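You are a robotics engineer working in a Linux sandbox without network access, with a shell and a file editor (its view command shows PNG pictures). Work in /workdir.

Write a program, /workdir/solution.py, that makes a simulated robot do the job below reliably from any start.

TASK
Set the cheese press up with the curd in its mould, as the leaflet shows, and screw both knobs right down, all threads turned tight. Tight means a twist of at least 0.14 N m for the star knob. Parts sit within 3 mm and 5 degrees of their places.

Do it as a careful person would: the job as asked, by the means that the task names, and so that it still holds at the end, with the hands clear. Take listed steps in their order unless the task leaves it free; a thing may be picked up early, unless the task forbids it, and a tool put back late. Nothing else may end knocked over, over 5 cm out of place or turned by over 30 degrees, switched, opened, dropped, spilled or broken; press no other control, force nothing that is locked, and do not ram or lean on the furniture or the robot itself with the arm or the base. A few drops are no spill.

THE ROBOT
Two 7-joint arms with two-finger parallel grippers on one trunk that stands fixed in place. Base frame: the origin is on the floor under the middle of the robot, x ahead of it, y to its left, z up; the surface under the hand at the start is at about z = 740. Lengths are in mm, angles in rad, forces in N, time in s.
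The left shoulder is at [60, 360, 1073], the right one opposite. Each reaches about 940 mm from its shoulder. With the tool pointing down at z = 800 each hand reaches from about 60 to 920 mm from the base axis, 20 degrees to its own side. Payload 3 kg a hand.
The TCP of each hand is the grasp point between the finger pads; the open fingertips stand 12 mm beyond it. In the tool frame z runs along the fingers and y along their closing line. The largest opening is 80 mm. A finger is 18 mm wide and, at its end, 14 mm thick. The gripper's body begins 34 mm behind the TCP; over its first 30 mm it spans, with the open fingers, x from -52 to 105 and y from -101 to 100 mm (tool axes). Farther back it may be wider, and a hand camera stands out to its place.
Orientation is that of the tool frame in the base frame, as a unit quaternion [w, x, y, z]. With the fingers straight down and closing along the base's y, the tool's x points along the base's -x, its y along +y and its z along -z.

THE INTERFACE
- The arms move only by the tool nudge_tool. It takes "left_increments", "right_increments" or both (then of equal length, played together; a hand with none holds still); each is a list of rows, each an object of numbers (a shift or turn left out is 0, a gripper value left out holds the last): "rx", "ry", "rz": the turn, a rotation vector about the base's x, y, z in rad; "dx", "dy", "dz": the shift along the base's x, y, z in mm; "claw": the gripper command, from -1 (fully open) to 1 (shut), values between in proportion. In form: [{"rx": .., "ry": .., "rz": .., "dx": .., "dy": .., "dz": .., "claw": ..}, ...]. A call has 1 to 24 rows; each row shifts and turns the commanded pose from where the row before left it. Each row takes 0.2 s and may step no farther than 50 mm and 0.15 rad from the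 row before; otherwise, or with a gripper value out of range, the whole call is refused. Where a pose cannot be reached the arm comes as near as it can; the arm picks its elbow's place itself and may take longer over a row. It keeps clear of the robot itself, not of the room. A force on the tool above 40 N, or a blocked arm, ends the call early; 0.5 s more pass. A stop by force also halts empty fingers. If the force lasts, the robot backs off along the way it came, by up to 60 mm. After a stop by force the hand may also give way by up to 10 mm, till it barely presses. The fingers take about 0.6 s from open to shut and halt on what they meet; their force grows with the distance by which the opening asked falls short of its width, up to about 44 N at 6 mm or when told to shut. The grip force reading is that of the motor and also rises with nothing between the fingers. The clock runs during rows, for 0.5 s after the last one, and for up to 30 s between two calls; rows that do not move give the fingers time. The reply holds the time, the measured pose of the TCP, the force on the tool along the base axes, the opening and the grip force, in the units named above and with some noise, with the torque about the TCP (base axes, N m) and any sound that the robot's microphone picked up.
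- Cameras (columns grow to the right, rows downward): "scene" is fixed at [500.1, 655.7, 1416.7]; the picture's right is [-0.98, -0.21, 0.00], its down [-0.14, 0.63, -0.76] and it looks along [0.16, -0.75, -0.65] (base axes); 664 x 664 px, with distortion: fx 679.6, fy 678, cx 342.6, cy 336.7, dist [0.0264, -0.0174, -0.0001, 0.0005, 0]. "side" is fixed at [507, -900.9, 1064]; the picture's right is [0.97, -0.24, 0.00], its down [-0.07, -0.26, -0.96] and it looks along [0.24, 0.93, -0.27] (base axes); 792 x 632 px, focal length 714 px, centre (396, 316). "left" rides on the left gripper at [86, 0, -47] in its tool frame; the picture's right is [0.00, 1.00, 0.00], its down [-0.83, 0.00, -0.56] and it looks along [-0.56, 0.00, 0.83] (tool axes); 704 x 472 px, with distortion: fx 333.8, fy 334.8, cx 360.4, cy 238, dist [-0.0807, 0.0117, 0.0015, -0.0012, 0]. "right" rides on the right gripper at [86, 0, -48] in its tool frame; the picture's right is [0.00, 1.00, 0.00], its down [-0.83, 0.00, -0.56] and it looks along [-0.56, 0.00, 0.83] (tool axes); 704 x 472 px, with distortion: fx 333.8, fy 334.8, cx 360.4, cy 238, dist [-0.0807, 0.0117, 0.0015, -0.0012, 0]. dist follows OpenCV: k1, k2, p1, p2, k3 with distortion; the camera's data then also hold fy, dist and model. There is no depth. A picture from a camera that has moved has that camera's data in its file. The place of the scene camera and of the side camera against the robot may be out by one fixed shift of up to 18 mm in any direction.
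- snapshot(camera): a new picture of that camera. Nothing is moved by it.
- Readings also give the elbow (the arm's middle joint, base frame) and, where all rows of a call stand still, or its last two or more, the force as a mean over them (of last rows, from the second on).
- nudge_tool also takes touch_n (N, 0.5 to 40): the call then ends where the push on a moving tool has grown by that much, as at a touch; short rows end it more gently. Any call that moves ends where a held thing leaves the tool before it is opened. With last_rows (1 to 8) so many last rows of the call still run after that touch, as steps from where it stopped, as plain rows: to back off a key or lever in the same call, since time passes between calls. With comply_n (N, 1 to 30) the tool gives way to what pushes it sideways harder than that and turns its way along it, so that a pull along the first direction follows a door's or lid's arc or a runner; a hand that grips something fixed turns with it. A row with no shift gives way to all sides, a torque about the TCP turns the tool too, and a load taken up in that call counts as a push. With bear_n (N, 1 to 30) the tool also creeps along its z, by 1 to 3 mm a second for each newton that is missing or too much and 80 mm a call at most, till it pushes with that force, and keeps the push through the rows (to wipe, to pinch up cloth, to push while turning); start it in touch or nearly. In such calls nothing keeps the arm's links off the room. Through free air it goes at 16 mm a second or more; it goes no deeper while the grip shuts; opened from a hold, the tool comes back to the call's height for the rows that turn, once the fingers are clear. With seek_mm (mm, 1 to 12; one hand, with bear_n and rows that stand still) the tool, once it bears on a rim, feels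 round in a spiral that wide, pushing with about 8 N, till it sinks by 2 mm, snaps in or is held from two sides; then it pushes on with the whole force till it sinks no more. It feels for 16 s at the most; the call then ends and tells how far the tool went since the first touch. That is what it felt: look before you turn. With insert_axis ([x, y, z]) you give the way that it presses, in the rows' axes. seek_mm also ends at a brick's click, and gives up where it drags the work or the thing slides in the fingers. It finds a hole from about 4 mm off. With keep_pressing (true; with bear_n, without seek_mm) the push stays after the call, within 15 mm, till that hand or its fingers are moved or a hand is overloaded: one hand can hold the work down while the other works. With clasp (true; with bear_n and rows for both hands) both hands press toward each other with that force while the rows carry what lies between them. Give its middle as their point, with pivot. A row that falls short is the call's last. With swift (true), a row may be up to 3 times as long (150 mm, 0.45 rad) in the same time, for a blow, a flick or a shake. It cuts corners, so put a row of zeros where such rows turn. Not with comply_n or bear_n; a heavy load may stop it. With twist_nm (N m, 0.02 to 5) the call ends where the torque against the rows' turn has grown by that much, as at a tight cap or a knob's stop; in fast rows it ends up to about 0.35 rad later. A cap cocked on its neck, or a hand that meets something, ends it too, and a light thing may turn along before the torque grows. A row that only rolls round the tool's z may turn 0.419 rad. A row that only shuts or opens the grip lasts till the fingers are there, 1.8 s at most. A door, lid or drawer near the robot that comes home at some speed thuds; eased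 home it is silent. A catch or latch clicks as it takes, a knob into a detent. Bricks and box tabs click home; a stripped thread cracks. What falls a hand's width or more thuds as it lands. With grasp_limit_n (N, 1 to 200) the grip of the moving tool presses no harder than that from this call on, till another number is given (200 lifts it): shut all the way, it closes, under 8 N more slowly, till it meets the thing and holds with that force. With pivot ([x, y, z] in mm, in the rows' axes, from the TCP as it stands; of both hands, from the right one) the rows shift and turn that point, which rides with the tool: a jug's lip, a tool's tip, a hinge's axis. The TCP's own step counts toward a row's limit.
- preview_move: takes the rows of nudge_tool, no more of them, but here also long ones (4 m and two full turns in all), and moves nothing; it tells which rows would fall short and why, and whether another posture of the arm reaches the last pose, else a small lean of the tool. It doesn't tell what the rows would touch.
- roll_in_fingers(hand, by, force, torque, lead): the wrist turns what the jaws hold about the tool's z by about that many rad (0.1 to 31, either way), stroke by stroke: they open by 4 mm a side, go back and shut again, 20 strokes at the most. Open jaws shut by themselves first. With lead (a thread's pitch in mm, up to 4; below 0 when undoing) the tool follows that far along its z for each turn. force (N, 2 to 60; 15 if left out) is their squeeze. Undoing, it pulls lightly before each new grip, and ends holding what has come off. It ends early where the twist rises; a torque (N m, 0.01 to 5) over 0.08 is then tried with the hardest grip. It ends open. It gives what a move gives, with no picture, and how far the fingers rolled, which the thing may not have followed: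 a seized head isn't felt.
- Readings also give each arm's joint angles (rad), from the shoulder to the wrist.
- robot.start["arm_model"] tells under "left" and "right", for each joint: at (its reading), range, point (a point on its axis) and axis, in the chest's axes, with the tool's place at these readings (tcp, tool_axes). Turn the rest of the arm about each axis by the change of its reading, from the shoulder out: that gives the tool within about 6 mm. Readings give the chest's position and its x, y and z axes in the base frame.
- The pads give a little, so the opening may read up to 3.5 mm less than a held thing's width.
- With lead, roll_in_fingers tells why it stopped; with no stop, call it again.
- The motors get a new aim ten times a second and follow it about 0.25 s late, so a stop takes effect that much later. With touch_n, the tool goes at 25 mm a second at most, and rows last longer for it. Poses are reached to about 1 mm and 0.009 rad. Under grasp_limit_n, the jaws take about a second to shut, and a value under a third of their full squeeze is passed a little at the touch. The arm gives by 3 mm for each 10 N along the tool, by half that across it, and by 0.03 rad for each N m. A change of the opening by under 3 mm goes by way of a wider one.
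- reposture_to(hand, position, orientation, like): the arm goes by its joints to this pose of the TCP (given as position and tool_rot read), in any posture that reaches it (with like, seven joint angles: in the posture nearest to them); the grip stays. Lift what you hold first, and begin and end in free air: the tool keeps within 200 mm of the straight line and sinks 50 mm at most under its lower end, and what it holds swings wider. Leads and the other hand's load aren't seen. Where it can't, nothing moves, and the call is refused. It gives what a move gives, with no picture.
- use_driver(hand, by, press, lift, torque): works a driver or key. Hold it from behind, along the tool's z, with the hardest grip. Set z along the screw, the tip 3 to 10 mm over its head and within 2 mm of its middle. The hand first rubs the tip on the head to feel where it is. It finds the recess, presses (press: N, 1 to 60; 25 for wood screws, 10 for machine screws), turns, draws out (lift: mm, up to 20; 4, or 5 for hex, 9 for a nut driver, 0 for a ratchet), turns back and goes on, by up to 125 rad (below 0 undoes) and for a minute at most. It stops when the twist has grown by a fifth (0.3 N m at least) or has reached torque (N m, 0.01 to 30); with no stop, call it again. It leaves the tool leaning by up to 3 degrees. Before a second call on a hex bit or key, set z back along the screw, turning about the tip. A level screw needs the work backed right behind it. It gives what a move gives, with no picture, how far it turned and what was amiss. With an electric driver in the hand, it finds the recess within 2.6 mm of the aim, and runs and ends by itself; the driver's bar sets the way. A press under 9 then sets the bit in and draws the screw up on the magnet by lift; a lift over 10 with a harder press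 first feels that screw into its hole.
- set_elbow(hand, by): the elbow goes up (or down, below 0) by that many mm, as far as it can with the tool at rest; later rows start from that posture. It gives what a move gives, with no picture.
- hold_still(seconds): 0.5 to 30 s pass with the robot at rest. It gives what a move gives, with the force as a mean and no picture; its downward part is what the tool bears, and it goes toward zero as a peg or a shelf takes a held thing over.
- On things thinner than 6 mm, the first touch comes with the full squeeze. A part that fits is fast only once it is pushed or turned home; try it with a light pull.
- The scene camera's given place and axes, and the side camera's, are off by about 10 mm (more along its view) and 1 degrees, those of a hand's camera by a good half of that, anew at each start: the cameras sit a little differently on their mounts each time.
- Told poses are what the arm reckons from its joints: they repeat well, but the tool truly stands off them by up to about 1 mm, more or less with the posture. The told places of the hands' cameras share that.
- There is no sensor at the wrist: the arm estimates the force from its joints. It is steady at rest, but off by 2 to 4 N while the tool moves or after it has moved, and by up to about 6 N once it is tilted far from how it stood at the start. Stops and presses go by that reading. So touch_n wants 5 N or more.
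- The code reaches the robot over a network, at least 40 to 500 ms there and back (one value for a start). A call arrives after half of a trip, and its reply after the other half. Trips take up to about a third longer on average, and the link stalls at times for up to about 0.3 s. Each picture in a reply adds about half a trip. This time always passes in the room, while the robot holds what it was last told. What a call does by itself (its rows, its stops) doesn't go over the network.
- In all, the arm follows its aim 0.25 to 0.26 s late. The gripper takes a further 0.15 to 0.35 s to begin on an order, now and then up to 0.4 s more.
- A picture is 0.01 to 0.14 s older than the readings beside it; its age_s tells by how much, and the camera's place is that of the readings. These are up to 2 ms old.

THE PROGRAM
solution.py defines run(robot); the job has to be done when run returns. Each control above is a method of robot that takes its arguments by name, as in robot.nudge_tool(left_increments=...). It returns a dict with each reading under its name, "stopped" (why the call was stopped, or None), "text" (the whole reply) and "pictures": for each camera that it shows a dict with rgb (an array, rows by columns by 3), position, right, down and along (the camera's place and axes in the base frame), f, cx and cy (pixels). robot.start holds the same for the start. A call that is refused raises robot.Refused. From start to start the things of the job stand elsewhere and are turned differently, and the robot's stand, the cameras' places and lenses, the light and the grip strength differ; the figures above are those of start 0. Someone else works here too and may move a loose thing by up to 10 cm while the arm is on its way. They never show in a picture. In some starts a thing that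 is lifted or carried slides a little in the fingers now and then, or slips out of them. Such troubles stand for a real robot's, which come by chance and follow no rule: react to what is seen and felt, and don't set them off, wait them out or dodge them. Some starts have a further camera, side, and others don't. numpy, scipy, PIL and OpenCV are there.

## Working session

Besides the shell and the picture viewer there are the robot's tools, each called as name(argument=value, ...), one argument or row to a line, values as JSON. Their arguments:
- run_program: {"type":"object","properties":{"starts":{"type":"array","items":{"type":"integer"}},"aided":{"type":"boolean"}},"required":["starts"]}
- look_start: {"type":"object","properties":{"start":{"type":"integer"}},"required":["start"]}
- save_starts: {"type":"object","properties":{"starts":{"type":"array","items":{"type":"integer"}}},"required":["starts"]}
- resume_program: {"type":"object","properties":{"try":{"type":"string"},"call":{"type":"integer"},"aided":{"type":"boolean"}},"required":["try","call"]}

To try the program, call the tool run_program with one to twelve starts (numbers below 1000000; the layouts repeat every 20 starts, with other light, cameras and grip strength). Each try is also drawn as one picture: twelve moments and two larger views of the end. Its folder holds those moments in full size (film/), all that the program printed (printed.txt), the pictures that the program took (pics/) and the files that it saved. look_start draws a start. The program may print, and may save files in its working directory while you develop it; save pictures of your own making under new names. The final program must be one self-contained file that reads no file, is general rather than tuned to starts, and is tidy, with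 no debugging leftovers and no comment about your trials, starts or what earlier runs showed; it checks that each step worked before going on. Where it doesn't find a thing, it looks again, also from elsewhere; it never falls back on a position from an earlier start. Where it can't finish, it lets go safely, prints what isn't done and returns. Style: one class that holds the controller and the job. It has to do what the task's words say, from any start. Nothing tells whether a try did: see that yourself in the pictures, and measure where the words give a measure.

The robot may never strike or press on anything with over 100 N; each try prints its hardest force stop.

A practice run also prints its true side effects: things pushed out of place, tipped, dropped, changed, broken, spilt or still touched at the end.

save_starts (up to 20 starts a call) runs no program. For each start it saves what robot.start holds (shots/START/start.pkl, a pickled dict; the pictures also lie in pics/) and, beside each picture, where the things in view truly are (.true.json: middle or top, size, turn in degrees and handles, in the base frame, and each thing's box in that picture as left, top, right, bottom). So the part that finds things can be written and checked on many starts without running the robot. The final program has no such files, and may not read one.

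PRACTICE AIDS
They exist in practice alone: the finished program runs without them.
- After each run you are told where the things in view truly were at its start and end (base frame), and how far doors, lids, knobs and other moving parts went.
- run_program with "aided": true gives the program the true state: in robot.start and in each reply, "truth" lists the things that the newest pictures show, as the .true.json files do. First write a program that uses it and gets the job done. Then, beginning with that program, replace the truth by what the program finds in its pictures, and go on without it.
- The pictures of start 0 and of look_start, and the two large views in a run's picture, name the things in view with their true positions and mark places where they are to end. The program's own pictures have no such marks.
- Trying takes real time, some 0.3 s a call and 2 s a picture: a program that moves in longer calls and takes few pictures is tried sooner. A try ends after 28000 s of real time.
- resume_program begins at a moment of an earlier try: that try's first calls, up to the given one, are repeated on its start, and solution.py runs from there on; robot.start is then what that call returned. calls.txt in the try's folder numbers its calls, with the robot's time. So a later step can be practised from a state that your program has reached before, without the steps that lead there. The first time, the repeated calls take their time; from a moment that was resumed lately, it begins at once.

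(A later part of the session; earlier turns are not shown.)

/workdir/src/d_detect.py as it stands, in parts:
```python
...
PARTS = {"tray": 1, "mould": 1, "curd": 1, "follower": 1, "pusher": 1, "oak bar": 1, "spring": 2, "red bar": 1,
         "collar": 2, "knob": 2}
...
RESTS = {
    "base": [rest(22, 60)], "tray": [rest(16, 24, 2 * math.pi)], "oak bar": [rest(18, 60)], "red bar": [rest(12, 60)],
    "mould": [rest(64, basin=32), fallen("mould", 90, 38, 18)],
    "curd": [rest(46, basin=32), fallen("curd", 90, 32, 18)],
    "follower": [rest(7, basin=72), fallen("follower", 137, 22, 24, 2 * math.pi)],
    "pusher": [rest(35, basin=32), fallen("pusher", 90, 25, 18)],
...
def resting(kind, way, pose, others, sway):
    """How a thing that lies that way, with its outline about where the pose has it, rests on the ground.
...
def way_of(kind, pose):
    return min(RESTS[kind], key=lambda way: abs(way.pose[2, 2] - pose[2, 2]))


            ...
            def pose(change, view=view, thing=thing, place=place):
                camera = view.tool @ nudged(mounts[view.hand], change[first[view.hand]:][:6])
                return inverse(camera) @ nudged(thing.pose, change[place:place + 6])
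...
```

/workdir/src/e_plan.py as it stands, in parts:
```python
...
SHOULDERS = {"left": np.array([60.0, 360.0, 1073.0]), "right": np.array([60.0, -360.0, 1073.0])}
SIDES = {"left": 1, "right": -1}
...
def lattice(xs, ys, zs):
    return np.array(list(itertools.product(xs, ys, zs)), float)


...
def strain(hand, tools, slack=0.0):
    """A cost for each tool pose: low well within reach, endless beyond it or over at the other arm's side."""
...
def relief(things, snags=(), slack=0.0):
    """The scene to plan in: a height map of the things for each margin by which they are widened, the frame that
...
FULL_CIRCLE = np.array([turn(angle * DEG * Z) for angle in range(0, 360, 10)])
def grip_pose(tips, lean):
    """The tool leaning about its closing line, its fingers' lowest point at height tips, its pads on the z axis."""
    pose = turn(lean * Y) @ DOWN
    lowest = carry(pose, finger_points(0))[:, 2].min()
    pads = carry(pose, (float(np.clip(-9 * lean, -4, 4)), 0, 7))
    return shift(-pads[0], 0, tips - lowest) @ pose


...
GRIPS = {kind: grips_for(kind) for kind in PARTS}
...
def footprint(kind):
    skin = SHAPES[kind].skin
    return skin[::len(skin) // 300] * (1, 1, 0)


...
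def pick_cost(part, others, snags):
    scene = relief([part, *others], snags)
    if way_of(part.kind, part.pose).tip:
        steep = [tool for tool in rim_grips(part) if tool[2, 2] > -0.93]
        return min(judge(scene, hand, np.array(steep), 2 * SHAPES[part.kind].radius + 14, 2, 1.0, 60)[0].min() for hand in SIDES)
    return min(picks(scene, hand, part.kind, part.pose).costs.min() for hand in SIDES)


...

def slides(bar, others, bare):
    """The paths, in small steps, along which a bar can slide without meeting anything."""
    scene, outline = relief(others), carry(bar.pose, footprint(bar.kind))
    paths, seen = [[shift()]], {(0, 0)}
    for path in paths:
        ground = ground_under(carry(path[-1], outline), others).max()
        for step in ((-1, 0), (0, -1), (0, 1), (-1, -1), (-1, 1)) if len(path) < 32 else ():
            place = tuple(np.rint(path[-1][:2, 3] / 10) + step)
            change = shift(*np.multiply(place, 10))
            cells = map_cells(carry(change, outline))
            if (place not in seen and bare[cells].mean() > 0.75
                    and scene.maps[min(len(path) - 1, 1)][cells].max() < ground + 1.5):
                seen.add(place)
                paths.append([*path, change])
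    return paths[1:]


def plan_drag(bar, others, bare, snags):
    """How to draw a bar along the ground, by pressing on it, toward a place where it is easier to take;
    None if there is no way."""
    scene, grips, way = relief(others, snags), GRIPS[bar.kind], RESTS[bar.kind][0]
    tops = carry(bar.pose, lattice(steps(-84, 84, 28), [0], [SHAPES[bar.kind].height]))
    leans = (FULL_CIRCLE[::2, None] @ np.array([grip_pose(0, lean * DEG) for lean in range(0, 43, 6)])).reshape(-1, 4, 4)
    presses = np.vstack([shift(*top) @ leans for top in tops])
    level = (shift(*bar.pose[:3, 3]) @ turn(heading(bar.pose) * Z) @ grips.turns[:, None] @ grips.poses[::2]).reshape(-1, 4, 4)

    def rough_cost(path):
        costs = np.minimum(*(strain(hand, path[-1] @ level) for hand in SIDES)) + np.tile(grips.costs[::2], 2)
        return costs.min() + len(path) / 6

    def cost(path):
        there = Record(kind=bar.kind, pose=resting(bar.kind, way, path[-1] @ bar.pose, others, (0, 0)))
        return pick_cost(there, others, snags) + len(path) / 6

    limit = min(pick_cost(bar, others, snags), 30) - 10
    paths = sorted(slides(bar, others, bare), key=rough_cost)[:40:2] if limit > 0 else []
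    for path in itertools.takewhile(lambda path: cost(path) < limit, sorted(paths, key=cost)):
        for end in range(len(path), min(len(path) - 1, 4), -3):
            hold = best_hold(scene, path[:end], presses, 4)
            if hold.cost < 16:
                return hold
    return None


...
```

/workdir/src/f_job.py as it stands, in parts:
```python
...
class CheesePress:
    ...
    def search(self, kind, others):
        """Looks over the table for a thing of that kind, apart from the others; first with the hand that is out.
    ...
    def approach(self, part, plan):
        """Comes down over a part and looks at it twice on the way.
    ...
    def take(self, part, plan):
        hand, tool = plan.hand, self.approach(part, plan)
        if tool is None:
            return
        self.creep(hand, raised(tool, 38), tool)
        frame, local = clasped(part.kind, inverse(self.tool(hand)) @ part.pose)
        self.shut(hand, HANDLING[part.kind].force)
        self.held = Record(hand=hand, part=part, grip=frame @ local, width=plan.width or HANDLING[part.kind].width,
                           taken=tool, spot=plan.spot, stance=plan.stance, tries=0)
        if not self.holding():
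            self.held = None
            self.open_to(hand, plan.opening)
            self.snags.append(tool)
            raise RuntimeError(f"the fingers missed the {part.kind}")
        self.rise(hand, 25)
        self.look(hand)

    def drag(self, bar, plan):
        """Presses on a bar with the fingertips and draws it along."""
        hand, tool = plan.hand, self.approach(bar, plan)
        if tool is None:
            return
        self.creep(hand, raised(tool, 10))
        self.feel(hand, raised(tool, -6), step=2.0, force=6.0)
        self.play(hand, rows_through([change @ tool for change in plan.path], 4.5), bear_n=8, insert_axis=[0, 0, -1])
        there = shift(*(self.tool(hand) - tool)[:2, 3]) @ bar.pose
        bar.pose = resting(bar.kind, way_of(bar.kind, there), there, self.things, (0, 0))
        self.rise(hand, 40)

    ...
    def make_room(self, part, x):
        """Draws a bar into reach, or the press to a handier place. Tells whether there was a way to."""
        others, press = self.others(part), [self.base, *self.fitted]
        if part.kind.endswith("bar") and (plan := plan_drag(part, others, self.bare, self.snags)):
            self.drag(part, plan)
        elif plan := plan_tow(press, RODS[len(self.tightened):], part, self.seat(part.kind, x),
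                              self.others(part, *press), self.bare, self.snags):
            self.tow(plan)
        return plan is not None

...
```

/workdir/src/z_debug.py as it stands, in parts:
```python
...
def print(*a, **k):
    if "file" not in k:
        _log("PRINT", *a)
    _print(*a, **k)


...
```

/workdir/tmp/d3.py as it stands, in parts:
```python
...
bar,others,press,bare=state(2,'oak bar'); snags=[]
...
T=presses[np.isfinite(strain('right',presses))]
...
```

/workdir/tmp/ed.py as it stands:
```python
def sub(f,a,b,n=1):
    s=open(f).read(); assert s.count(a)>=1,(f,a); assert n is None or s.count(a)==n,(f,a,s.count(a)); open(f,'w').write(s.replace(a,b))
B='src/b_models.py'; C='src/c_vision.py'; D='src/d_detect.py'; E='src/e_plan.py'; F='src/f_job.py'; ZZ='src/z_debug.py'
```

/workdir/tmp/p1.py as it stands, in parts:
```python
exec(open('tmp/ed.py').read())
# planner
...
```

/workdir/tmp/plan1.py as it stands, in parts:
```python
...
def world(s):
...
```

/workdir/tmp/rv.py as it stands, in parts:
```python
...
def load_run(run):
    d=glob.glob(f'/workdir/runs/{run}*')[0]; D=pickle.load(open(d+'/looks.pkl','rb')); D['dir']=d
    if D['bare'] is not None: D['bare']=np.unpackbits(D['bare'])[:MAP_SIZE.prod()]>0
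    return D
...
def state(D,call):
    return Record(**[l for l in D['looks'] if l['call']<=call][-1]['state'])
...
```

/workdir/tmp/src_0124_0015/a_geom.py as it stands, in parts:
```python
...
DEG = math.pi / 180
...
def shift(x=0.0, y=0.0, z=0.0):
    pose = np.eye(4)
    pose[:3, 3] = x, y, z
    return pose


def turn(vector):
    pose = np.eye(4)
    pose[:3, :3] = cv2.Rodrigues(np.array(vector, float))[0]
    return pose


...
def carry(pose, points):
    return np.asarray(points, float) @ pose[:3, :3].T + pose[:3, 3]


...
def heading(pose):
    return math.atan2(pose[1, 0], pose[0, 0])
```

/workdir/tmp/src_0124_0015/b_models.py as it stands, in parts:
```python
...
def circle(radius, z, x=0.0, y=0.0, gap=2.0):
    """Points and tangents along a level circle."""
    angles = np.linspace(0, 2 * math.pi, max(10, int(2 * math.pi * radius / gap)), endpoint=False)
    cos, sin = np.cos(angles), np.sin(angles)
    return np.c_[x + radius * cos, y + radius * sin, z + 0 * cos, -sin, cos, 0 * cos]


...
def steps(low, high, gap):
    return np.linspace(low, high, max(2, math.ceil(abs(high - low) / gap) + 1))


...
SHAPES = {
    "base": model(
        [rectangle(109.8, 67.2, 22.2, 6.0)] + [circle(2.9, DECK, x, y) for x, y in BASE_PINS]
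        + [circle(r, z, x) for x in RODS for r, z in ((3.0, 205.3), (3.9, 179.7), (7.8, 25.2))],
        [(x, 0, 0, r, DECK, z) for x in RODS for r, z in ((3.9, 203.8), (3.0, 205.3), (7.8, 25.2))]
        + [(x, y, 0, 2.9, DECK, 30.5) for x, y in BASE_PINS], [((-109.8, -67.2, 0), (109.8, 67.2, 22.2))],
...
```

```bash
cd /workdir; export OMP_NUM_THREADS=1; cat tmp/plan1.py | head -40; cat > tmp/far.py <<'E'
from sim import *
for s in range(20):
    O,bare=world(s)
    print(s,' '.join(f"{t.kind[:3]}:{min(np.linalg.norm((t.pose[:3,3]-S)[:2]) for S in SHOULDERS.values()):.0f}" for t in O if t.kind in PARTS))
E
python3 tmp/far.py
```

```text
from fing import *
import time,sys
ORDER=[('tray',0),('mould',0),('curd',0),('follower',0),('pusher',0),('oak bar',0),('spring',-80),('spring',80),('red bar',0),('collar',-80),('collar',80),('knob',-80),('knob',80)]
def world(s):
    TP=tposes(s); sh={5:-100,3:-50,6:-50,11:-50,18:-100,7:100,13:100,14:200,15:100,8:50,10:50,19:50}.get(s,0)
    O=[Record(kind=k,pose=T) for k,T,t in TP if k not in PARTS]
    for t in O:
        if t.kind=='base': t.pose[2,3]=TABLE
    if not any(t.kind=='peg board' for t in O): O.append(Record(kind='peg board',pose=shift(750,-315+sh,740)@turn(-Z*math.pi/2)))
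    if not any(t.kind=='square board' for t in O): O.append(Record(kind='square board',pose=shift(750,245+sh,740)))
    O.append(Record(kind='leaflet',pose=shift(905 if s==8 else 919,{0:-62,1:-21,2:-12,3:-63,4:-35,5:-152,6:-83,7:65,8:39,9:-22,10:17,11:-83}.get(s,-30+sh),741)@RESTS['leaflet'][0].pose))
    G=list(O)
    for k,T,t in TP:
        if k in PARTS: O.append(Record(kind=k,pose=resting(k,RESTS[k][0],T,G,(0,0))))
    bare=np.ones(MAP_SIZE,bool); bare[:520-380]=0; bare[:805-380,800+405+sh:]=0; bare[:,:800-620+sh]=0; bare[:,800+620+sh:]=0; bare[1040-380:]=0
    return O,bare.ravel()
def simulate(O,bare):
    base=[t for t in O if t.kind=='base'][0]; out=[]; done=[]; ok=True
    for k,x in ORDER:
        o=k[:3]+':'
        for it in range(12):
            seat=base.pose@shift(x,0,HANDLING[k].seat)
            part=min([t for t in O if t.kind==k and not any(t is d for d in done)],key=lambda t:np.linalg.norm(t.pose[:2,3]-seat[:2,3])); oth=[t for t in O if t is not part]
            p=plan_move(part,seat,oth,bare,[]); g=inverse(part.pose)@p.tool
            if k=='knob':
                st=plan_strokes(relief(oth),base.pose@shift(x,0,KNOB_DOWN))
                if not np.isfinite(st.cost): p.cost=math.inf
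            if p.cost>24:
                d=k.endswith('bar') and plan_drag(part,oth,bare,[])
                if d:
                    o+=f"DRAG{d.path[-1][:2,3].round()}n{len(d.path)}>"; part.pose=resting(k,RESTS[k][0],d.path[-1]@part.pose,oth,(0,0)); continue
                press=[base,*done]
                w=plan_tow(press,[r for r in RODS if k!='knob' or r>=x],part,seat,[t for t in oth if not any(t is d for d in press)],bare,[])
                if w:
                    new=w.path[-1]@base.pose; o+=f"TOW{w.hand[0]}{w.cost:.0f}{(new-base.pose)[:2,3].round()}{heading(w.path[-1])/DEG:.0f}>"
                    for t in press: t.pose=w.path[-1]@t.pose
                    continue
                if not np.isfinite(p.cost):
                    c=plan_clearing([t for t in oth if t.kind in PARTS and not any(t is d for d in done)],[base.pose,part.pose],O,bare,[])
                    if c:
0 tra:753 mou:826 cur:617 fol:540 pus:797 oak:862 red:726 spr:780 col:632 spr:521 col:665 kno:542 kno:558
1 tra:720 mou:776 cur:522 fol:605 pus:676 oak:791 red:726 spr:676 col:870 spr:656 col:610 kno:575 kno:518
2 tra:807 mou:762 cur:623 fol:638 pus:598 oak:887 red:726 spr:796 col:632 spr:612 col:750 kno:516 kno:591
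3 tra:832 mou:739 cur:511 fol:629 pus:580 oak:861 red:725 spr:498 col:510 spr:553 col:656 kno:560 kno:576
4 tra:834 mou:800 cur:618 fol:647 pus:876 oak:692 red:507 spr:785 col:794 spr:623 col:558 kno:521 kno:721
5 tra:764 mou:828 cur:613 fol:690 pus:577 oak:793 red:728 spr:631 col:713 spr:764 col:523 kno:680 kno:520
6 tra:782 mou:836 cur:625 fol:666 pus:848 oak:857 red:692 spr:784 col:539 spr:533 col:627 kno:597 kno:578
7 tra:778 mou:700 cur:619 fol:520 pus:560 oak:759 red:705 spr:612 col:766 spr:613 col:629 kno:551 kno:503
8 tra:545 mou:685 cur:615 fol:773 pus:544 oak:830 red:720 spr:848 col:601 spr:498 col:636 kno:535 kno:567
9 tra:830 mou:757 cur:616 fol:560 pus:773 oak:786 red:726 spr:841 col:767 spr:692 col:510 kno:577 kno:546
10 tra:829 mou:807 cur:521 fol:594 pus:559 oak:556 red:619 spr:657 col:659 spr:742 col:625 kno:615 kno:738
11 tra:838 mou:820 cur:621 fol:586 pus:587 oak:632 red:725 spr:810 col:771 spr:625 col:866 kno:511 kno:583
12 tra:810 mou:724 cur:628 fol:510 pus:573 oak:850 red:726 spr:590 col:653 spr:518 col:747 kno:638 kno:621
13 tra:761 mou:716 cur:632 fol:548 pus:606 oak:865 red:616 spr:736 col:540 spr:793 col:620 kno:664 kno:524
14 tra:778 mou:749 cur:611 fol:539 pus:596 oak:844 red:614 spr:797 col:871 spr:682 col:611 kno:607 kno:753
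15 tra:751 mou:789 cur:620 fol:555 pus:549 oak:631 red:797 spr:764 col:579 spr:876 col:800 kno:696 kno:563
16 tra:754 mou:747 cur:617 fol:607 pus:639 oak:788 red:724 spr:684 col:648 spr:660 col:589 kno:577 kno:557
17 tra:679 mou:833 cur:523 fol:614 pus:880 oak:844 red:726 spr:497 col:750 spr:525 col:588 kno:509 kno:607
18 tra:786 mou:744 cur:635 fol:600 pus:578 oak:840 red:646 spr:744 col:614 spr:838 col:598 kno:519 kno:505
19 tra:844 mou:660 cur:615 fol:545 pus:608 oak:829 red:731 spr:609 col:625 spr:680 col:544 kno:551 kno:515
```

```bash
cd /workdir; export OMP_NUM_THREADS=1; cp -r src tmp/src_0124_0300; python3 - <<'E'
exec(open('tmp/ed.py').read())
sub(E,'''def slides(bar, others, bare):
    """The paths, in small steps, along which a bar can slide without meeting anything."""
    scene, outline = relief(others), carry(bar.pose, footprint(bar.kind))''','''def slides(part, others, bare):
    """The paths, in small steps, along which a part can slide without meeting anything."""
    scene, outline = relief(others), carry(part.pose, footprint(part.kind))''')
sub(E,'''def plan_drag(bar, others, bare, snags):
    """How to draw a bar along the ground, by pressing on it, toward a place where it is easier to take;
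    None if there is no way."""
    scene, grips, way = relief(others, snags), GRIPS[bar.kind], RESTS[bar.kind][0]
    tops = carry(bar.pose, lattice(steps(-84, 84, 28), [0], [SHAPES[bar.kind].height]))
    leans = (FULL_CIRCLE[::2, None] @ np.array([grip_pose(0, lean * DEG) for lean in range(0, 43, 6)])).reshape(-1, 4, 4)
    presses = np.vstack([shift(*top) @ leans for top in tops])
    level = (shift(*bar.pose[:3, 3]) @ turn(heading(bar.pose) * Z) @ grips.turns[:, None] @ grips.poses[::2]).reshape(-1, 4, 4)

    def rough_cost(path):
        costs = np.minimum(*(strain(hand, path[-1] @ level) for hand in SIDES)) + np.tile(grips.costs[::2], 2)
        return costs.min() + len(path) / 6

    def cost(path):
        there = Record(kind=bar.kind, pose=resting(bar.kind, way, path[-1] @ bar.pose, others, (0, 0)))
        return pick_cost(there, others, snags) + len(path) / 6

    limit = min(pick_cost(bar, others, snags), 30) - 10
    paths = sorted(slides(bar, others, bare), key=rough_cost)[:40:2] if limit > 0 else []
''','''# Where the fingertips press on the flat parts to draw them along.
PRESS_POINTS = {"tray": circle(43, 13, gap=22)[:, :3], "oak bar": lattice(steps(-84, 84, 28), [0], [17.7]),
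                "red bar": lattice(steps(-84, 84, 28), [0], [11.7])}


def plan_drag(part, others, bare, snags):
    """How to draw a flat part along the ground, by pressing on it, toward a place where it is easier to take;
    None if there is no way."""
    kind, scene, grips = part.kind, relief(others, snags), GRIPS[part.kind]
    leans = (FULL_CIRCLE[::2, None] @ np.array([grip_pose(0, lean * DEG) for lean in range(0, 55, 6)])).reshape(-1, 4, 4)
    presses = np.vstack([shift(*point) @ leans for point in carry(part.pose, PRESS_POINTS[kind])])
    level = shift(*part.pose[:3, 3]) @ turn(heading(part.pose) * Z) @ grips.turns[:, None] @ grips.poses[::2]

    def rough_cost(path):
        costs = np.minimum(*(strain(hand, path[-1] @ level.reshape(-1, 4, 4)) for hand in SIDES))
        return (costs.reshape(level.shape[:2]) + grips.costs[::2]).min() + len(path) / 6

    def cost(path):
        there = Record(kind=kind, pose=resting(kind, RESTS[kind][0], path[-1] @ part.pose, others, (0, 0)))
        return pick_cost(there, others, snags) + len(path) / 6

    limit = min(pick_cost(part, others, snags), 30) - 10
    paths = sorted(slides(part, others, bare), key=rough_cost)[:40:2] if limit > 0 else []
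''')
sub(F,'''    def drag(self, bar, plan):
        """Presses on a bar with the fingertips and draws it along."""
        hand, tool = plan.hand, self.approach(bar, plan)''','''    def drag(self, part, plan):
        """Presses on a part with the fingertips and draws it along."""
        hand, tool = plan.hand, self.approach(part, plan)''')
sub(F,'''@ bar.pose
        bar.pose = resting(bar.kind, way_of(bar.kind, there), there''','''@ part.pose
        part.pose = resting(part.kind, way_of(part.kind, there), there''')
sub(F,'''"""Draws a bar into reach,''','''"""Draws a flat part into reach,''')
sub(F,'''if part.kind.endswith("bar") and (plan := plan_drag''','''if part.kind in PRESS_POINTS and (plan := plan_drag''')
E
cat > tmp/t1.py <<'E'
from rv import *
D=load_run('018_start91'); S=state(D,102)
part=[t for t in S.things if t.kind=='tray'][0]; oth=[t for t in S.things if t is not part]
print(part.pose[:3,3],pick_cost(part,oth,[]))
P=slides(part,oth,D['bare']); print(len(P))
for dx in range(0,80,10):
  print(dx,[round(float(pick_cost(Record(kind='tray',pose=resting('tray',RESTS['tray'][0],shift(-dx,dy)@part.pose,oth,(0,0))),oth,[])),1) for dy in (0,40,80,120,160)])
p=plan_drag(part,oth,D['bare'],[]); print(p and (p.cost,p.path[-1][:2,3],p.tool))
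E
python3 tmp/t1.py
```

```text
[959.69  212.624 741.948] inf
280
0 [inf, inf, inf, inf, inf]
10 [inf, inf, inf, 9.9, 9.8]
20 [inf, 7.7, 7.1, 6.8, 6.9]
30 [7.0, 6.2, 5.7, 5.5, 5.6]
40 [6.1, 5.3, 4.9, 4.6, 4.6]
50 [4.9, 4.4, 4.1, 3.9, 4.1]
60 [5.3, 3.8, 3.7, 3.5, 3.4]
70 [5.6, 3.5, 3.2, 3.0, 2.9]
(np.float64(8.548415080968876), array([-30., 130.]), array([[  0.513,  -0.643,   0.569, 927.706],
       [ -0.43 ,  -0.766,  -0.478, 244.936],
       [  0.743,   0.   ,  -0.669, 768.325],
       [  0.   ,   0.   ,   0.   ,   1.   ]]))
```

```bash
cd /workdir; for s in 80 85 87 88 90 93 94 95 97; do echo "== $s $(tail -1 runs/018_start$s/log.txt)"; grep "PRINT\|  ! \| tow$\| drag$\|gather$" runs/018_start$s/log.txt | grep -v "torque against" | cut -c1-200; done
```

```text
== 80 [823] end t 1427.6 cpu 140.983739167
[61]   ! nudge_tool stopped in row 8 (left hand): the force on the tool changed by as much as was asked; the commanded pose now lies on the row's line, as far along as the tool got [] [813.7, 284.6, 7
[190] PRINT Setback: the follower is not where it was
[310]   ! nudge_tool stopped in row 8 (right hand): the force on the tool changed by as much as was asked; the commanded pose now lies on the row's line, as far along as the tool got [] [603.6, 28.0, 
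[443]   ! nudge_tool stopped in row 7 (right hand): the force on the tool changed by as much as was asked; the commanded pose now lies on the row's line, as far along as the tool got [] [601.9, -99.2,
[531]   ! nudge_tool stopped in row 10 (left hand): the torque grew by the amount asked; the commanded pose is now the measured one [] [602.1, -99.6, 953.3] F [-1.1, -1.7, 0.7] w 34.6
[637]   ! nudge_tool stopped in row 14 (left hand): the torque grew by the amount asked; the commanded pose is now the measured one [] [601.5, -99.2, 946.2] F [-1.3, -0.6, 1.1] w 34.6
[643]   ! nudge_tool stopped in row 3 (left hand): the torque grew by the amount asked; the commanded pose is now the measured one [] [602.2, -99.9, 945.8] F [-0.4, -0.5, 0.8] w 34.3
[699]   ! nudge_tool stopped in row 8 (left hand): the torque grew by the amount asked; the commanded pose is now the measured one [] [603.3, 60.3, 952.5] F [-1.1, -2.0, 2.2] w 34.6
[712]   ! nudge_tool stopped in row 13 (left hand): the torque grew by the amount asked; the commanded pose is now the measured one [] [602.9, 60.4, 952.1] F [-1.0, -1.3, 1.1] w 34.6
[767]   ! nudge_tool stopped in row 7 (left hand): the torque grew by the amount asked; the commanded pose is now the measured one [] [603.4, 60.5, 948.9] F [-1.7, -1.1, 1.0] w 34.6
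[811]   ! nudge_tool stopped in row 3 (left hand): the torque grew by the amount asked; the commanded pose is now the measured one [] [603.7, 61.2, 946.8] F [-1.3, -0.1, 0.6] w 34.6
[817]   ! nudge_tool stopped in row 8 (left hand): the torque grew by the amount asked; the commanded pose is now the measured one [] [603.1, 60.6, 946.4] F [-0.8, -0.2, 2.7] w 34.6
[823] PRINT The press is set up and both knobs are tight.
== 85 [747] end t 1528.3 cpu 110.92499629000001
[571]   ! nudge_tool stopped in row 2 (right hand): the torque grew by the amount asked; the commanded pose is now the measured one [] [631.1, -161.8, 944.9] F [-0.9, 1.5, 2.0] w 34.3
[578]   ! nudge_tool stopped in row 3 (right hand): the torque grew by the amount asked; the commanded pose is now the measured one [] [631.0, -161.9, 945.2] F [3.3, 2.9, 1.1] w 34.3
[606]   ! nudge_tool stopped in row 6 (right hand): the force on the tool changed by as much as was asked; the commanded pose now lies on the row's line, as far along as the tool got [] [759.9, -67.5,
[733]   ! nudge_tool stopped in row 10 (right hand): the torque grew by the amount asked; the commanded pose is now the measured one [] [758.9, -66.6, 943.8] F [-0.7, 1.4, 0.4] w 33.7
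[740]   ! nudge_tool stopped in row 3 (right hand): the torque grew by the amount asked; the commanded pose is now the measured one [] [759.8, -66.2, 944.2] F [-0.5, 1.1, -0.5] w 33.7
[747] PRINT The press is set up and both knobs are tight.
== 87 [957] end t 2084.8 cpu 192.320281571
[215]   ! nudge_tool stopped in row 5 (right hand): the held thing left the tool; the commanded pose is now the measured one [] [791.6, -161.1, 929.0] F [0.7, -2.7, -1.3] w 0.0
[215] PRINT Setback: the right arm was stopped: stopped in row 5 (right hand): the held thing left the tool; the commanded pose is now the measured one
[217] PRINT Setback: the oak bar is not where it was
[410] PRINT Setback: the spring is not down on its seat
[458]   ! nudge_tool stopped in row 9 (right hand): the held thing left the tool; the commanded pose is now the measured one [] [680.6, -112.3, 813.4] F [-1.8, 0.9, -1.7] w 0.0
[458] PRINT Setback: the right arm was stopped: stopped in row 9 (right hand): the held thing left the tool; the commanded pose is now the measured one
[460] PRINT Setback: the red bar is not where it was
[766]   ! nudge_tool stopped in row 4 (left hand): the torque grew by the amount asked; the commanded pose is now the measured one [] [784.1, 133.9, 945.8] F [-0.2, -1.2, 2.5] w 33.7
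[773]   ! nudge_tool stopped in row 3 (left hand): the torque grew by the amount asked; the commanded pose is now the measured one [] [783.3, 133.7, 946.5] F [-0.6, -0.2, 1.1] w 33.7
[943]   ! nudge_tool stopped in row 9 (right hand): the torque grew by the amount asked; the commanded pose is now the measured one [] [808.9, -24.6, 947.4] F [0.4, -1.0, -0.3] w 34.0
[950]   ! nudge_tool stopped in row 5 (right hand): the torque grew by the amount asked; the commanded pose is now the measured one [] [807.0, -26.8, 946.8] F [0.5, -4.0, -1.0] w 34.0
[957] PRINT The press is set up and both knobs are tight.
== 88 [822] end t 1546.8 cpu 158.783494351
[37]   gather
[37]   tow
[86] PRINT Setback: the base was not where it had been
[86]   gather
[86]   tow
[643]   ! nudge_tool stopped in row 15 (right hand): the torque grew by the amount asked; the commanded pose is now the measured one [] [572.6, -46.6, 946.1] F [-0.3, -0.2, -0.3] w 34.5
[649]   ! nudge_tool stopped in row 3 (right hand): the torque grew by the amount asked; the commanded pose is now the measured one [] [571.4, -46.3, 946.4] F [0.8, 0.0, -1.3] w 34.5
[722]   ! nudge_tool stopped in row 12 (left hand): the torque grew by the amount asked; the commanded pose is now the measured one [] [722.7, 8.0, 951.3] F [-1.2, 2.0, -2.0] w 34.5
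[809]   ! nudge_tool stopped in row 7 (left hand): the torque grew by the amount asked; the commanded pose is now the measured one [] [723.2, 8.0, 946.0] F [0.5, 0.7, 1.8] w 34.5
[815]   ! nudge_tool stopped in row 6 (left hand): the torque grew by the amount asked; the commanded pose is now the measured one [] [722.6, 8.6, 945.8] F [-1.3, 2.0, 0.6] w 34.2
[822] PRINT The press is set up and both knobs are tight.
== 90 [827] end t 1577.8 cpu 131.211023903
[383]   ! nudge_tool stopped in row 6 (right hand): the force on the tool changed by as much as was asked; the commanded pose now lies on the row's line, as far along as the tool got [] [778.4, -59.5,
[388]   ! nudge_tool stopped in row 6 (right hand): the force on the tool changed by as much as was asked; the commanded pose now lies on the row's line, as far along as the tool got [] [778.8, -59.7,
[393]   ! nudge_tool stopped in row 6 (right hand): the force on the tool changed by as much as was asked; the commanded pose now lies on the row's line, as far along as the tool got [] [780.5, -59.8,
[463]   ! nudge_tool stopped in row 6 (right hand): the force on the tool changed by as much as was asked; the commanded pose now lies on the row's line, as far along as the tool got [] [778.8, -59.3,
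[597]   ! nudge_tool stopped in row 14 (right hand): the torque grew by the amount asked; the commanded pose is now the measured one [] [779.3, -60.2, 944.5] F [0.9, 2.1, 0.7] w 34.0
[604]   ! nudge_tool stopped in row 3 (right hand): the torque grew by the amount asked; the commanded pose is now the measured one [] [778.4, -59.5, 945.9] F [1.6, 2.2, 1.8] w 33.7
[636]   ! nudge_tool stopped in row 5 (right hand): the force on the tool changed by as much as was asked; the commanded pose now lies on the row's line, as far along as the tool got [] [781.8, 100.6,
[641]   ! nudge_tool stopped in row 7 (right hand): the force on the tool changed by as much as was asked; the commanded pose now lies on the row's line, as far along as the tool got [] [780.8, 100.8,
[646]   ! nudge_tool stopped in row 6 (right hand): the force on the tool changed by as much as was asked; the commanded pose now lies on the row's line, as far along as the tool got [] [783.6, 101.7,
[651]   ! nudge_tool stopped in row 6 (right hand): the force on the tool changed by as much as was asked; the commanded pose now lies on the row's line, as far along as the tool got [] [780.0, 99.6, 
[656]   ! nudge_tool stopped in row 6 (right hand): the force on the tool changed by as much as was asked; the commanded pose now lies on the row's line, as far along as the tool got [] [784.6, 101.3,
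[661]   ! nudge_tool stopped in row 6 (right hand): the force on the tool changed by as much as was asked; the commanded pose now lies on the row's line, as far along as the tool got [] [779.1, 97.3, 
[664] PRINT Setback: the knob does not go in
[770]   ! nudge_tool stopped in row 6 (left hand): the torque grew by the amount asked; the commanded pose is now the measured one [] [780.5, 101.1, 949.6] F [1.0, 0.2, -1.6] w 34.7
[795]   ! nudge_tool stopped in row 9 (left hand): the torque grew by the amount asked; the commanded pose is now the measured one [] [780.0, 100.9, 948.3] F [3.1, 0.6, -1.8] w 34.7
[813]   ! nudge_tool stopped in row 12 (left hand): the torque grew by the amount asked; the commanded pose is now the measured one [] [779.7, 101.3, 945.7] F [-0.3, -0.8, -0.4] w 33.7
[820]   ! nudge_tool stopped in row 8 (left hand): the torque grew by the amount asked; the commanded pose is now the measured one [] [780.7, 101.2, 946.5] F [2.1, -0.1, 0.2] w 33.7
[827] PRINT The press is set up and both knobs are tight.
== 93 [902] end t 1587.8 cpu 124.64391764499999
[322]   ! nudge_tool stopped in row 2 (right hand): the held thing left the tool; the commanded pose is now the measured one [] [571.9, 33.5, 858.9] F [-2.2, 0.0, 2.6] w 0.0
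[322] PRINT Setback: the right arm was stopped: stopped in row 2 (right hand): the held thing left the tool; the commanded pose is now the measured one
[324] PRINT Setback: the red bar is not where it was
[727]   ! nudge_tool stopped in row 8 (left hand): the torque grew by the amount asked; the commanded pose is now the measured one [] [835.7, 5.7, 948.3] F [-0.6, 0.7, -0.4] w 33.5
[734]   ! nudge_tool stopped in row 4 (left hand): the torque grew by the amount asked; the commanded pose is now the measured one [] [837.1, 6.2, 947.8] F [1.0, 0.6, 0.4] w 33.8
[889]   ! nudge_tool stopped in row 15 (right hand): the torque grew by the amount asked; the commanded pose is now the measured one [] [676.7, -3.1, 946.2] F [-3.9, 0.8, 1.4] w 34.5
[895]   ! nudge_tool stopped in row 3 (right hand): the torque grew by the amount asked; the commanded pose is now the measured one [] [676.4, -2.7, 946.3] F [-0.3, -1.8, 0.5] w 33.8
[902] PRINT The press is set up and both knobs are tight.
== 94 [923] end t 1886.6 cpu 199.817148282
[37]   gather
[63]   gather
[63]   tow
[77]   gather
[77]   tow
[90]   gather
[90]   tow
[237] PRINT Setback: the pusher is not where it was
[291]   drag
[305]   ! nudge_tool stopped in row 9 (right hand): the force on the tool changed by as much as was asked; the commanded pose now lies on the row's line, as far along as the tool got [] [875.2, -258.1
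[570]   ! nudge_tool stopped in row 7 (left hand): the force on the tool changed by as much as was asked; the commanded pose now lies on the row's line, as far along as the tool got [] [830.3, 211.2, 
[634]   ! nudge_tool stopped in row 5 (left hand): the torque grew by the amount asked; the commanded pose is now the measured one [] [831.6, 211.4, 951.7] F [1.4, 1.6, 1.4] w 34.5
[695]   ! nudge_tool stopped in row 3 (left hand): the torque grew by the amount asked; the commanded pose is now the measured one [] [831.2, 211.7, 947.9] F [-0.3, 2.0, 1.2] w 34.5
[707]   ! nudge_tool stopped in row 3 (left hand): the torque grew by the amount asked; the commanded pose is now the measured one [] [831.3, 211.5, 948.2] F [1.7, 0.0, 3.2] w 34.5
[720]   ! nudge_tool stopped in row 2 (left hand): the torque grew by the amount asked; the commanded pose is now the measured one [] [831.1, 211.5, 946.6] F [0.3, 0.7, 1.6] w 34.5
[727]   ! nudge_tool stopped in row 2 (left hand): the torque grew by the amount asked; the commanded pose is now the measured one [] [831.2, 211.9, 946.8] F [0.6, 1.5, 1.6] w 34.5
[759]   ! nudge_tool stopped in row 6 (right hand): the force on the tool changed by as much as was asked; the commanded pose now lies on the row's line, as far along as the tool got [] [671.6, 229.5,
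[764]   ! nudge_tool stopped in row 7 (right hand): the force on the tool changed by as much as was asked; the commanded pose now lies on the row's line, as far along as the tool got [] [671.3, 229.0,
[769]   ! nudge_tool stopped in row 7 (right hand): the force on the tool changed by as much as was asked; the commanded pose now lies on the row's line, as far along as the tool got [] [674.4, 232.5,
[774]   ! nudge_tool stopped in row 7 (right hand): the force on the tool changed by as much as was asked; the commanded pose now lies on the row's line, as far along as the tool got [] [672.1, 230.0,
[830]   ! nudge_tool stopped in row 12 (left hand): the torque grew by the amount asked; the commanded pose is now the measured one [] [672.4, 228.8, 951.5] F [2.5, 1.6, 1.0] w 34.5
[880]   ! nudge_tool stopped in row 3 (left hand): the torque grew by the amount asked; the commanded pose is now the measured one [] [671.4, 229.8, 947.5] F [1.3, -0.7, 0.5] w 34.5
[910]   ! nudge_tool stopped in row 10 (left hand): the torque grew by the amount asked; the commanded pose is now the measured one [] [670.9, 229.8, 946.1] F [2.0, -0.2, 0.4] w 34.5
[917]   ! nudge_tool stopped in row 2 (left hand): the torque grew by the amount asked; the commanded pose is now the measured one [] [671.4, 229.6, 946.0] F [2.2, 0.7, 0.4] w 34.5
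[923] PRINT The press is set up and both knobs are tight.
== 95 [802] end t 1678.0 cpu 171.144950176
[37]   gather
[60]   gather
[60]   tow
[73]   gather
[73]   tow
[90]   gather
[619]   ! nudge_tool stopped in row 15 (right hand): the torque grew by the amount asked; the commanded pose is now the measured one [] [566.4, 2.5, 945.4] F [-1.3, 2.0, 0.0] w 34.5
[625]   ! nudge_tool stopped in row 2 (right hand): the torque grew by the amount asked; the commanded pose is now the measured one [] [565.3, 1.9, 946.2] F [-2.0, 0.1, -0.3] w 33.7
[669]   ! nudge_tool stopped in row 7 (right hand): the torque grew by the amount asked; the commanded pose is now the measured one [] [723.8, -19.2, 954.1] F [-1.7, 1.4, 1.1] w 34.5
[788]   ! nudge_tool stopped in row 2 (right hand): the torque grew by the amount asked; the commanded pose is now the measured one [] [724.2, -18.8, 945.9] F [-1.4, 4.2, -0.3] w 34.3
[795]   ! nudge_tool stopped in row 3 (right hand): the torque grew by the amount asked; the commanded pose is now the measured one [] [724.0, -19.8, 945.6] F [-3.0, 2.4, 0.8] w 33.7
[802] PRINT The press is set up and both knobs are tight.
== 97 [868] end t 1595.4 cpu 131.361176741
[37]   gather
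[254]   tow
[569]   ! nudge_tool stopped in row 8 (right hand): the torque grew by the amount asked; the commanded pose is now the measured one [] [593.1, -0.5, 952.7] F [-0.7, -0.1, -0.4] w 34.4
[588]   ! nudge_tool stopped in row 13 (right hand): the torque grew by the amount asked; the commanded pose is now the measured one [] [593.1, -0.4, 952.9] F [0.1, 1.5, 0.8] w 34.4
[645]   ! nudge_tool stopped in row 14 (right hand): the torque grew by the amount asked; the commanded pose is now the measured one [] [592.4, -0.2, 948.5] F [-0.7, 0.4, 0.0] w 34.4
[682]   ! nudge_tool stopped in row 8 (right hand): the torque grew by the amount asked; the commanded pose is now the measured one [] [592.8, -0.2, 946.5] F [0.5, -0.6, 1.1] w 34.4
[688]   ! nudge_tool stopped in row 2 (right hand): the torque grew by the amount asked; the commanded pose is now the measured one [] [592.7, -0.3, 946.5] F [-0.1, -0.2, -1.1] w 34.2
[732]   ! nudge_tool stopped in row 5 (right hand): the torque grew by the amount asked; the commanded pose is now the measured one [] [729.3, -84.3, 952.7] F [-0.4, -1.1, 0.7] w 34.4
[801]   ! nudge_tool stopped in row 4 (right hand): the torque grew by the amount asked; the commanded pose is now the measured one [] [729.1, -84.3, 949.9] F [-0.8, 0.9, -0.9] w 34.4
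[825]   ! nudge_tool stopped in row 8 (right hand): the torque grew by the amount asked; the commanded pose is now the measured one [] [729.2, -84.4, 948.3] F [0.2, 0.0, 0.0] w 34.4
[843]   ! nudge_tool stopped in row 10 (right hand): the torque grew by the amount asked; the commanded pose is now the measured one [] [729.5, -84.4, 947.3] F [0.5, 0.0, 0.6] w 34.4
[855]   ! nudge_tool stopped in row 15 (right hand): the torque grew by the amount asked; the commanded pose is now the measured one [] [729.2, -84.9, 946.5] F [1.3, -0.3, 0.5] w 34.4
[861]   ! nudge_tool stopped in row 3 (right hand): the torque grew by the amount asked; the commanded pose is now the measured one [] [728.7, -84.4, 946.0] F [-0.5, -0.1, 0.3] w 34.2
[868] PRINT The press is set up and both knobs are tight.
```

```bash
cd /workdir; python3 - <<'E'
import glob,re
for f in sorted(glob.glob('runs/018_start*/log.txt')):
    L=open(f).read().split('\n'); out=[]
    for i,l in enumerate(L):
        if 'screw_down' in l: out.append('\n  ')
        m=re.search(r"stroke (\d+) \[([^\]]*)\] F \[([^\]]*)\] T \[([^\]]*)\]",l)
        if m: T=[float(x) for x in m.group(4).split(',')]
        m=re.search(r"stroked \[\s*([-\d.]+)\s+([\d.]+)\s*\].*knob \[([^\]]*)\]",l)
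        if m:
            z=float(m.group(3).split()[2])
            out.append((f"*{float(m.group(1)):.1f}(T{T[2]:.2f} z{z-929.3:.1f})" if float(m.group(2)) else f"{float(m.group(1)):.1f}"))
    print(f.split('/')[1],' '.join(out))
E
```

```text
018_start80 
   1.2 *1.2(T0.20 z6.9) 1.9 2.1 2.1 2.1 2.1 2.1 2.1 2.1 2.1 2.1 2.1 2.1 2.1 2.1 2.1 2.1 *1.7(T-0.15 z0.1) *0.2(T-0.20 z0.1) 
   1.2 *1.0(T-0.02 z7.0) 2.1 *1.6(T-0.05 z6.4) 1.6 2.1 2.1 2.1 2.1 2.1 2.1 2.1 *0.8(T0.08 z2.9) 1.3 2.1 2.1 2.1 2.1 2.1 *0.3(T0.16 z0.5) *1.0(T0.32 z0.3)
018_start83 
018_start85 
   2.0 2.1 2.1 2.1 2.1 2.1 2.1 2.1 2.1 2.1 2.1 2.1 2.1 2.1 2.1 2.1 2.1 2.1 *0.1(T0.10 z-0.9) *0.1(T-0.01 z-1.0) 
   1.2 2.1 2.1 2.1 2.1 2.1 2.1 2.1 2.1 2.1 2.1 2.1 2.1 2.1 2.1 2.1 2.1 2.1 *1.1(T-0.06 z-1.4) *0.3(T-0.09 z-1.6)
018_start87 
   2.1 2.1 2.1 2.1 2.1 2.1 2.1 2.1 2.1 2.1 2.1 2.1 2.1 2.1 2.1 2.1 2.1 2.1 *0.3(T-0.07 z0.0) *0.3(T-0.15 z-0.1) 
   2.1 2.1 2.1 2.1 2.1 2.1 2.1 2.1 2.1 2.1 2.1 2.1 2.1 2.1 2.1 2.1 2.1 2.1 *1.0(T-0.13 z-1.0) *0.3(T0.10 z-0.7)
018_start88 
   2.1 2.1 2.1 2.1 2.1 2.1 2.1 2.1 2.1 2.1 2.1 2.1 2.1 2.1 2.1 2.1 2.1 *1.9(T-0.15 z0.1) *0.1(T-0.13 z0.3) 
   2.1 2.1 2.1 2.1 *1.6(T0.08 z5.5) 1.5 2.1 2.1 2.1 2.1 2.1 2.1 2.1 2.1 2.1 2.1 2.1 2.1 *0.9(T-0.12 z-0.2) *0.5(T0.07 z-0.3)
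018_start90 
   1.9 2.1 2.1 2.1 2.1 2.1 2.1 2.1 2.1 2.1 2.1 2.1 2.1 2.1 2.1 2.1 2.1 2.1 *1.6(T-0.15 z-1.4) *0.3(T-0.01 z-1.2) 
   1.9 2.1 2.1 2.1 2.1 2.1 2.1 2.1 2.1 2.1 2.1 2.1 *0.6(T-0.07 z2.8) 1.5 2.1 2.1 *1.0(T0.25 z1.5) 2.1 2.1 *1.5(T0.10 z0.3) *0.8(T0.08 z0.1)
018_start91 
018_start93 
   0.7 0.8 0.8 1.1 1.0 1.1 1.1 1.1 1.1 1.0 1.1 1.0 1.1 1.1 1.1 1.1 1.0 1.1 1.0 1.1 1.0 1.1 1.1 1.1 1.1 1.0 1.1 1.0 1.1 1.0 1.0 1.1 1.0 1.0 1.1 1.0 *1.1(T0.03 z0.4) *0.3(T-0.19 z0.3) 
   2.2 2.1 2.1 2.1 2.1 2.1 2.1 2.1 2.1 2.1 2.1 2.1 2.1 2.1 2.1 2.1 2.1 *2.0(T-0.17 z0.1) *0.2(T-0.24 z0.1)
018_start94 
   2.2 2.1 2.1 2.1 2.1 2.1 2.1 *0.5(T0.26 z4.5) 1.6 2.1 2.1 2.1 2.1 2.1 2.1 2.1 2.1 *0.2(T0.14 z0.9) 1.9 *0.2(T0.07 z0.7) 1.9 *0.0(T0.18 z0.0) *0.0(T0.01 z0.1) 
   2.0 2.1 2.1 2.1 2.1 2.1 *1.6(T0.13 z4.8) 1.5 2.1 2.1 2.1 2.1 2.1 2.1 *0.2(T0.27 z2.0) 1.9 2.1 2.1 2.1 *1.1(T0.04 z0.2) *0.0(T0.07 z0.1)
018_start95 
   1.9 2.1 2.1 2.1 2.1 2.1 2.1 2.1 2.1 2.1 2.1 2.1 2.1 2.1 2.1 2.1 2.1 *2.1(T-0.03 z0.0) *0.1(T0.09 z0.0) 
   *0.8(T0.28 z7.4) 1.2 2.1 2.1 2.1 2.1 2.1 2.1 2.1 2.1 2.1 2.1 2.1 2.1 2.1 2.1 2.1 2.1 2.1 *0.1(T0.04 z0.1) *0.3(T-0.05 z0.1)
018_start97 
   1.2 2.1 *0.9(T-0.05 z7.1) 1.2 2.1 *1.7(T0.11 z6.3) 1.4 2.1 2.1 2.1 2.1 2.1 2.1 2.1 *1.8(T0.15 z2.6) 1.3 2.1 2.1 2.1 2.1 *0.9(T0.16 z0.5) *0.0(T-0.08 z0.5) 
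   *0.6(T0.25 z7.7) 1.5 2.1 2.1 2.1 2.1 2.1 2.1 2.1 2.1 2.1 *0.3(T0.23 z3.9) 1.8 2.1 2.1 *0.9(T0.12 z2.5) 2.2 2.1 *1.2(T0.18 z1.3) 2.0 *2.1(T0.19 z0.5) *0.1(T-0.07 z0.7)
018_start99 
```

```bash
cd /workdir; awk -F'[][]' '$2>=626 && $2<=680' runs/018_start90/log.txt | cut -c1-330 | sed 's/the force on the tool changed by as much as was asked; the commanded pose now lies on the row.s line, as far along as the tool got//'
```

```text
[629]   reposture right [ 0.24  1.02  0.64  0.94 -0.68  0.92 -2.83] -> [ 0.55  0.92  0.04  0.97 -0.07  0.83 -3.05] want [ 0.57  0.92  0.    0.98 -0.03  0.83 -3.06] dt 2.1 [ 0.56 -0.11  0.81]
[631]     fit_held knob 0.79 [-0.02  0.04 -0.03][ 0.  -0.2  0. ]
[631]     fit_standing base n1 0.80 [ 0.99 -0.02 -0.09][ 0.  -0.  -0.2]
[631]     fit_rod_tops 0.54 [-0.96 -0.37  0.16][-0. -0.  0.]
[634]     fit_held knob 0.78 [-0.   -0.01  0.01][ 0.   0.  -0.1]
[634]     fit_standing base n2 0.82 [ 0.87  0.42 -0.11][ 0.  -0.1  0. ]
[634]     fit_rod_tops 0.38 [ 0.1   0.14 -0.42][ 0.  0. -0.]
[636]   ! nudge_tool stopped in row 5 (right hand):  [] [781.8, 100.6, 961.7] F [-1.9, 0.3, 2.6] w 34.3
[639]     fit_held knob 0.79 [ 0.11  0.02 -0.04][-0.1  0.1  0.1]
[639]     fit_standing base n1 0.81 [-0.26  0.07  0.11][-0.   0.   0.1]
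[639]     fit_rod_tops 0.16 [-0.59  0.91 -0.03][-0. -0.  0.]
[641]   ! nudge_tool stopped in row 7 (right hand):  [] [780.8, 100.8, 961.5] F [1.0, 1.1, 1.7] w 34.3
[644]     fit_held knob 0.77 [-0.05 -0.01  0.02][ 0.1 -0.1 -0. ]
[644]     fit_standing base n1 0.81 [ 0.87 -0.93  0.4 ][-0. -0.  0.]
[644]     fit_rod_tops 0.21 [ 0.15  0.67 -0.17][-0.  0. -0.]
[646]   ! nudge_tool stopped in row 6 (right hand):  [] [783.6, 101.7, 962.8] F [0.5, -0.2, 1.8] w 34.3
[649]     fit_held knob 0.78 [-0.04 -0.01  0.01][ 0.  -0.1  0. ]
[649]     fit_standing base n1 0.81 [-0.22 -0.92  0.19][-0.  0. -0.]
[649]     fit_rod_tops 0.25 [-1.7  -0.74  0.32][-0. -0.  0.]
[651]   ! nudge_tool stopped in row 6 (right hand):  [] [780.0, 99.6, 961.6] F [0.8, 1.8, 1.8] w 34.3
[654]     fit_held knob 0.78 [-0.02 -0.01  0.02][-0.   0.  -0.1]
[654]     fit_standing base n1 0.84 [ 1.68  0.74 -0.44][-0. -0. -0.]
[654]     fit_rod_tops 0.26 [-0.54 -0.2   0.03][ 0. -0.  0.]
[656]   ! nudge_tool stopped in row 6 (right hand):  [] [784.6, 101.3, 962.9] F [-0.2, -1.0, 1.7] w 34.3
[659]     fit_held knob 0.77 [ 0.11  0.02 -0.05][-0.1  0.1  0.1]
[659]     fit_standing base n1 0.81 [0.45 0.08 0.07][-0. -0.  0.]
[659]     fit_rod_tops 0.09 [-0.49 -1.05 -0.  ][ 0. -0.  0.]
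[661]   ! nudge_tool stopped in row 6 (right hand):  [] [779.1, 97.3, 963.1] F [-0.1, -1.4, 3.4] w 34.3
[664]     fit_held knob 0.78 [-0.11 -0.02  0.05][ 0.1 -0.1 -0.1]
[664]     fit_standing base n1 0.82 [ 0.48  1.09 -0.18][-0. -0. -0.]
[664]     fit_rod_tops 0.34 [-1.68 -0.79  0.36][ 0. -0.  0.]
[664] PRINT Setback: the knob does not go in
[664] == ('knob', 80.0) held=True t=1240.2 cpu=127
[665]   insert
[669]     fit_held knob 0.78 [-0.03  0.01 -0.  ][-0. -0.  0.]
[669]     fit_standing base n1 0.80 [ 1.88  0.95 -0.08][ 0. -0. -0.]
[669]     fit_rod_tops 0.54 [-0.75 -0.31  0.26][-0. -0.  0.]
[672]     fit_held knob 0.79 [ 0.02 -0.01 -0.  ][ 0.  0. -0.]
[672]     fit_standing base n2 0.82 [ 0.85  0.33 -0.37][ 0. -0.  0.]
[672]     fit_rod_tops 0.45 [-1.15 -0.42  0.06][-0.  0.  0.]
[675]     let go [ 80.2   0.3 195.6] h-120.1 t0.0 F [0.0, 0.4, -0.4]
[676]   check_seated
[679]     fit_standing base n1 0.80 [1.25 0.55 0.04][ 0.1 -0.1 -0. ]
[679]     fit_standing knob n1 0.76 [-1.21 -0.27 -1.14][ 0.1  0.  -0. ]
[679] == ('end', 0) held=False t=1261.3 cpu=129
[679]   screw_down
```

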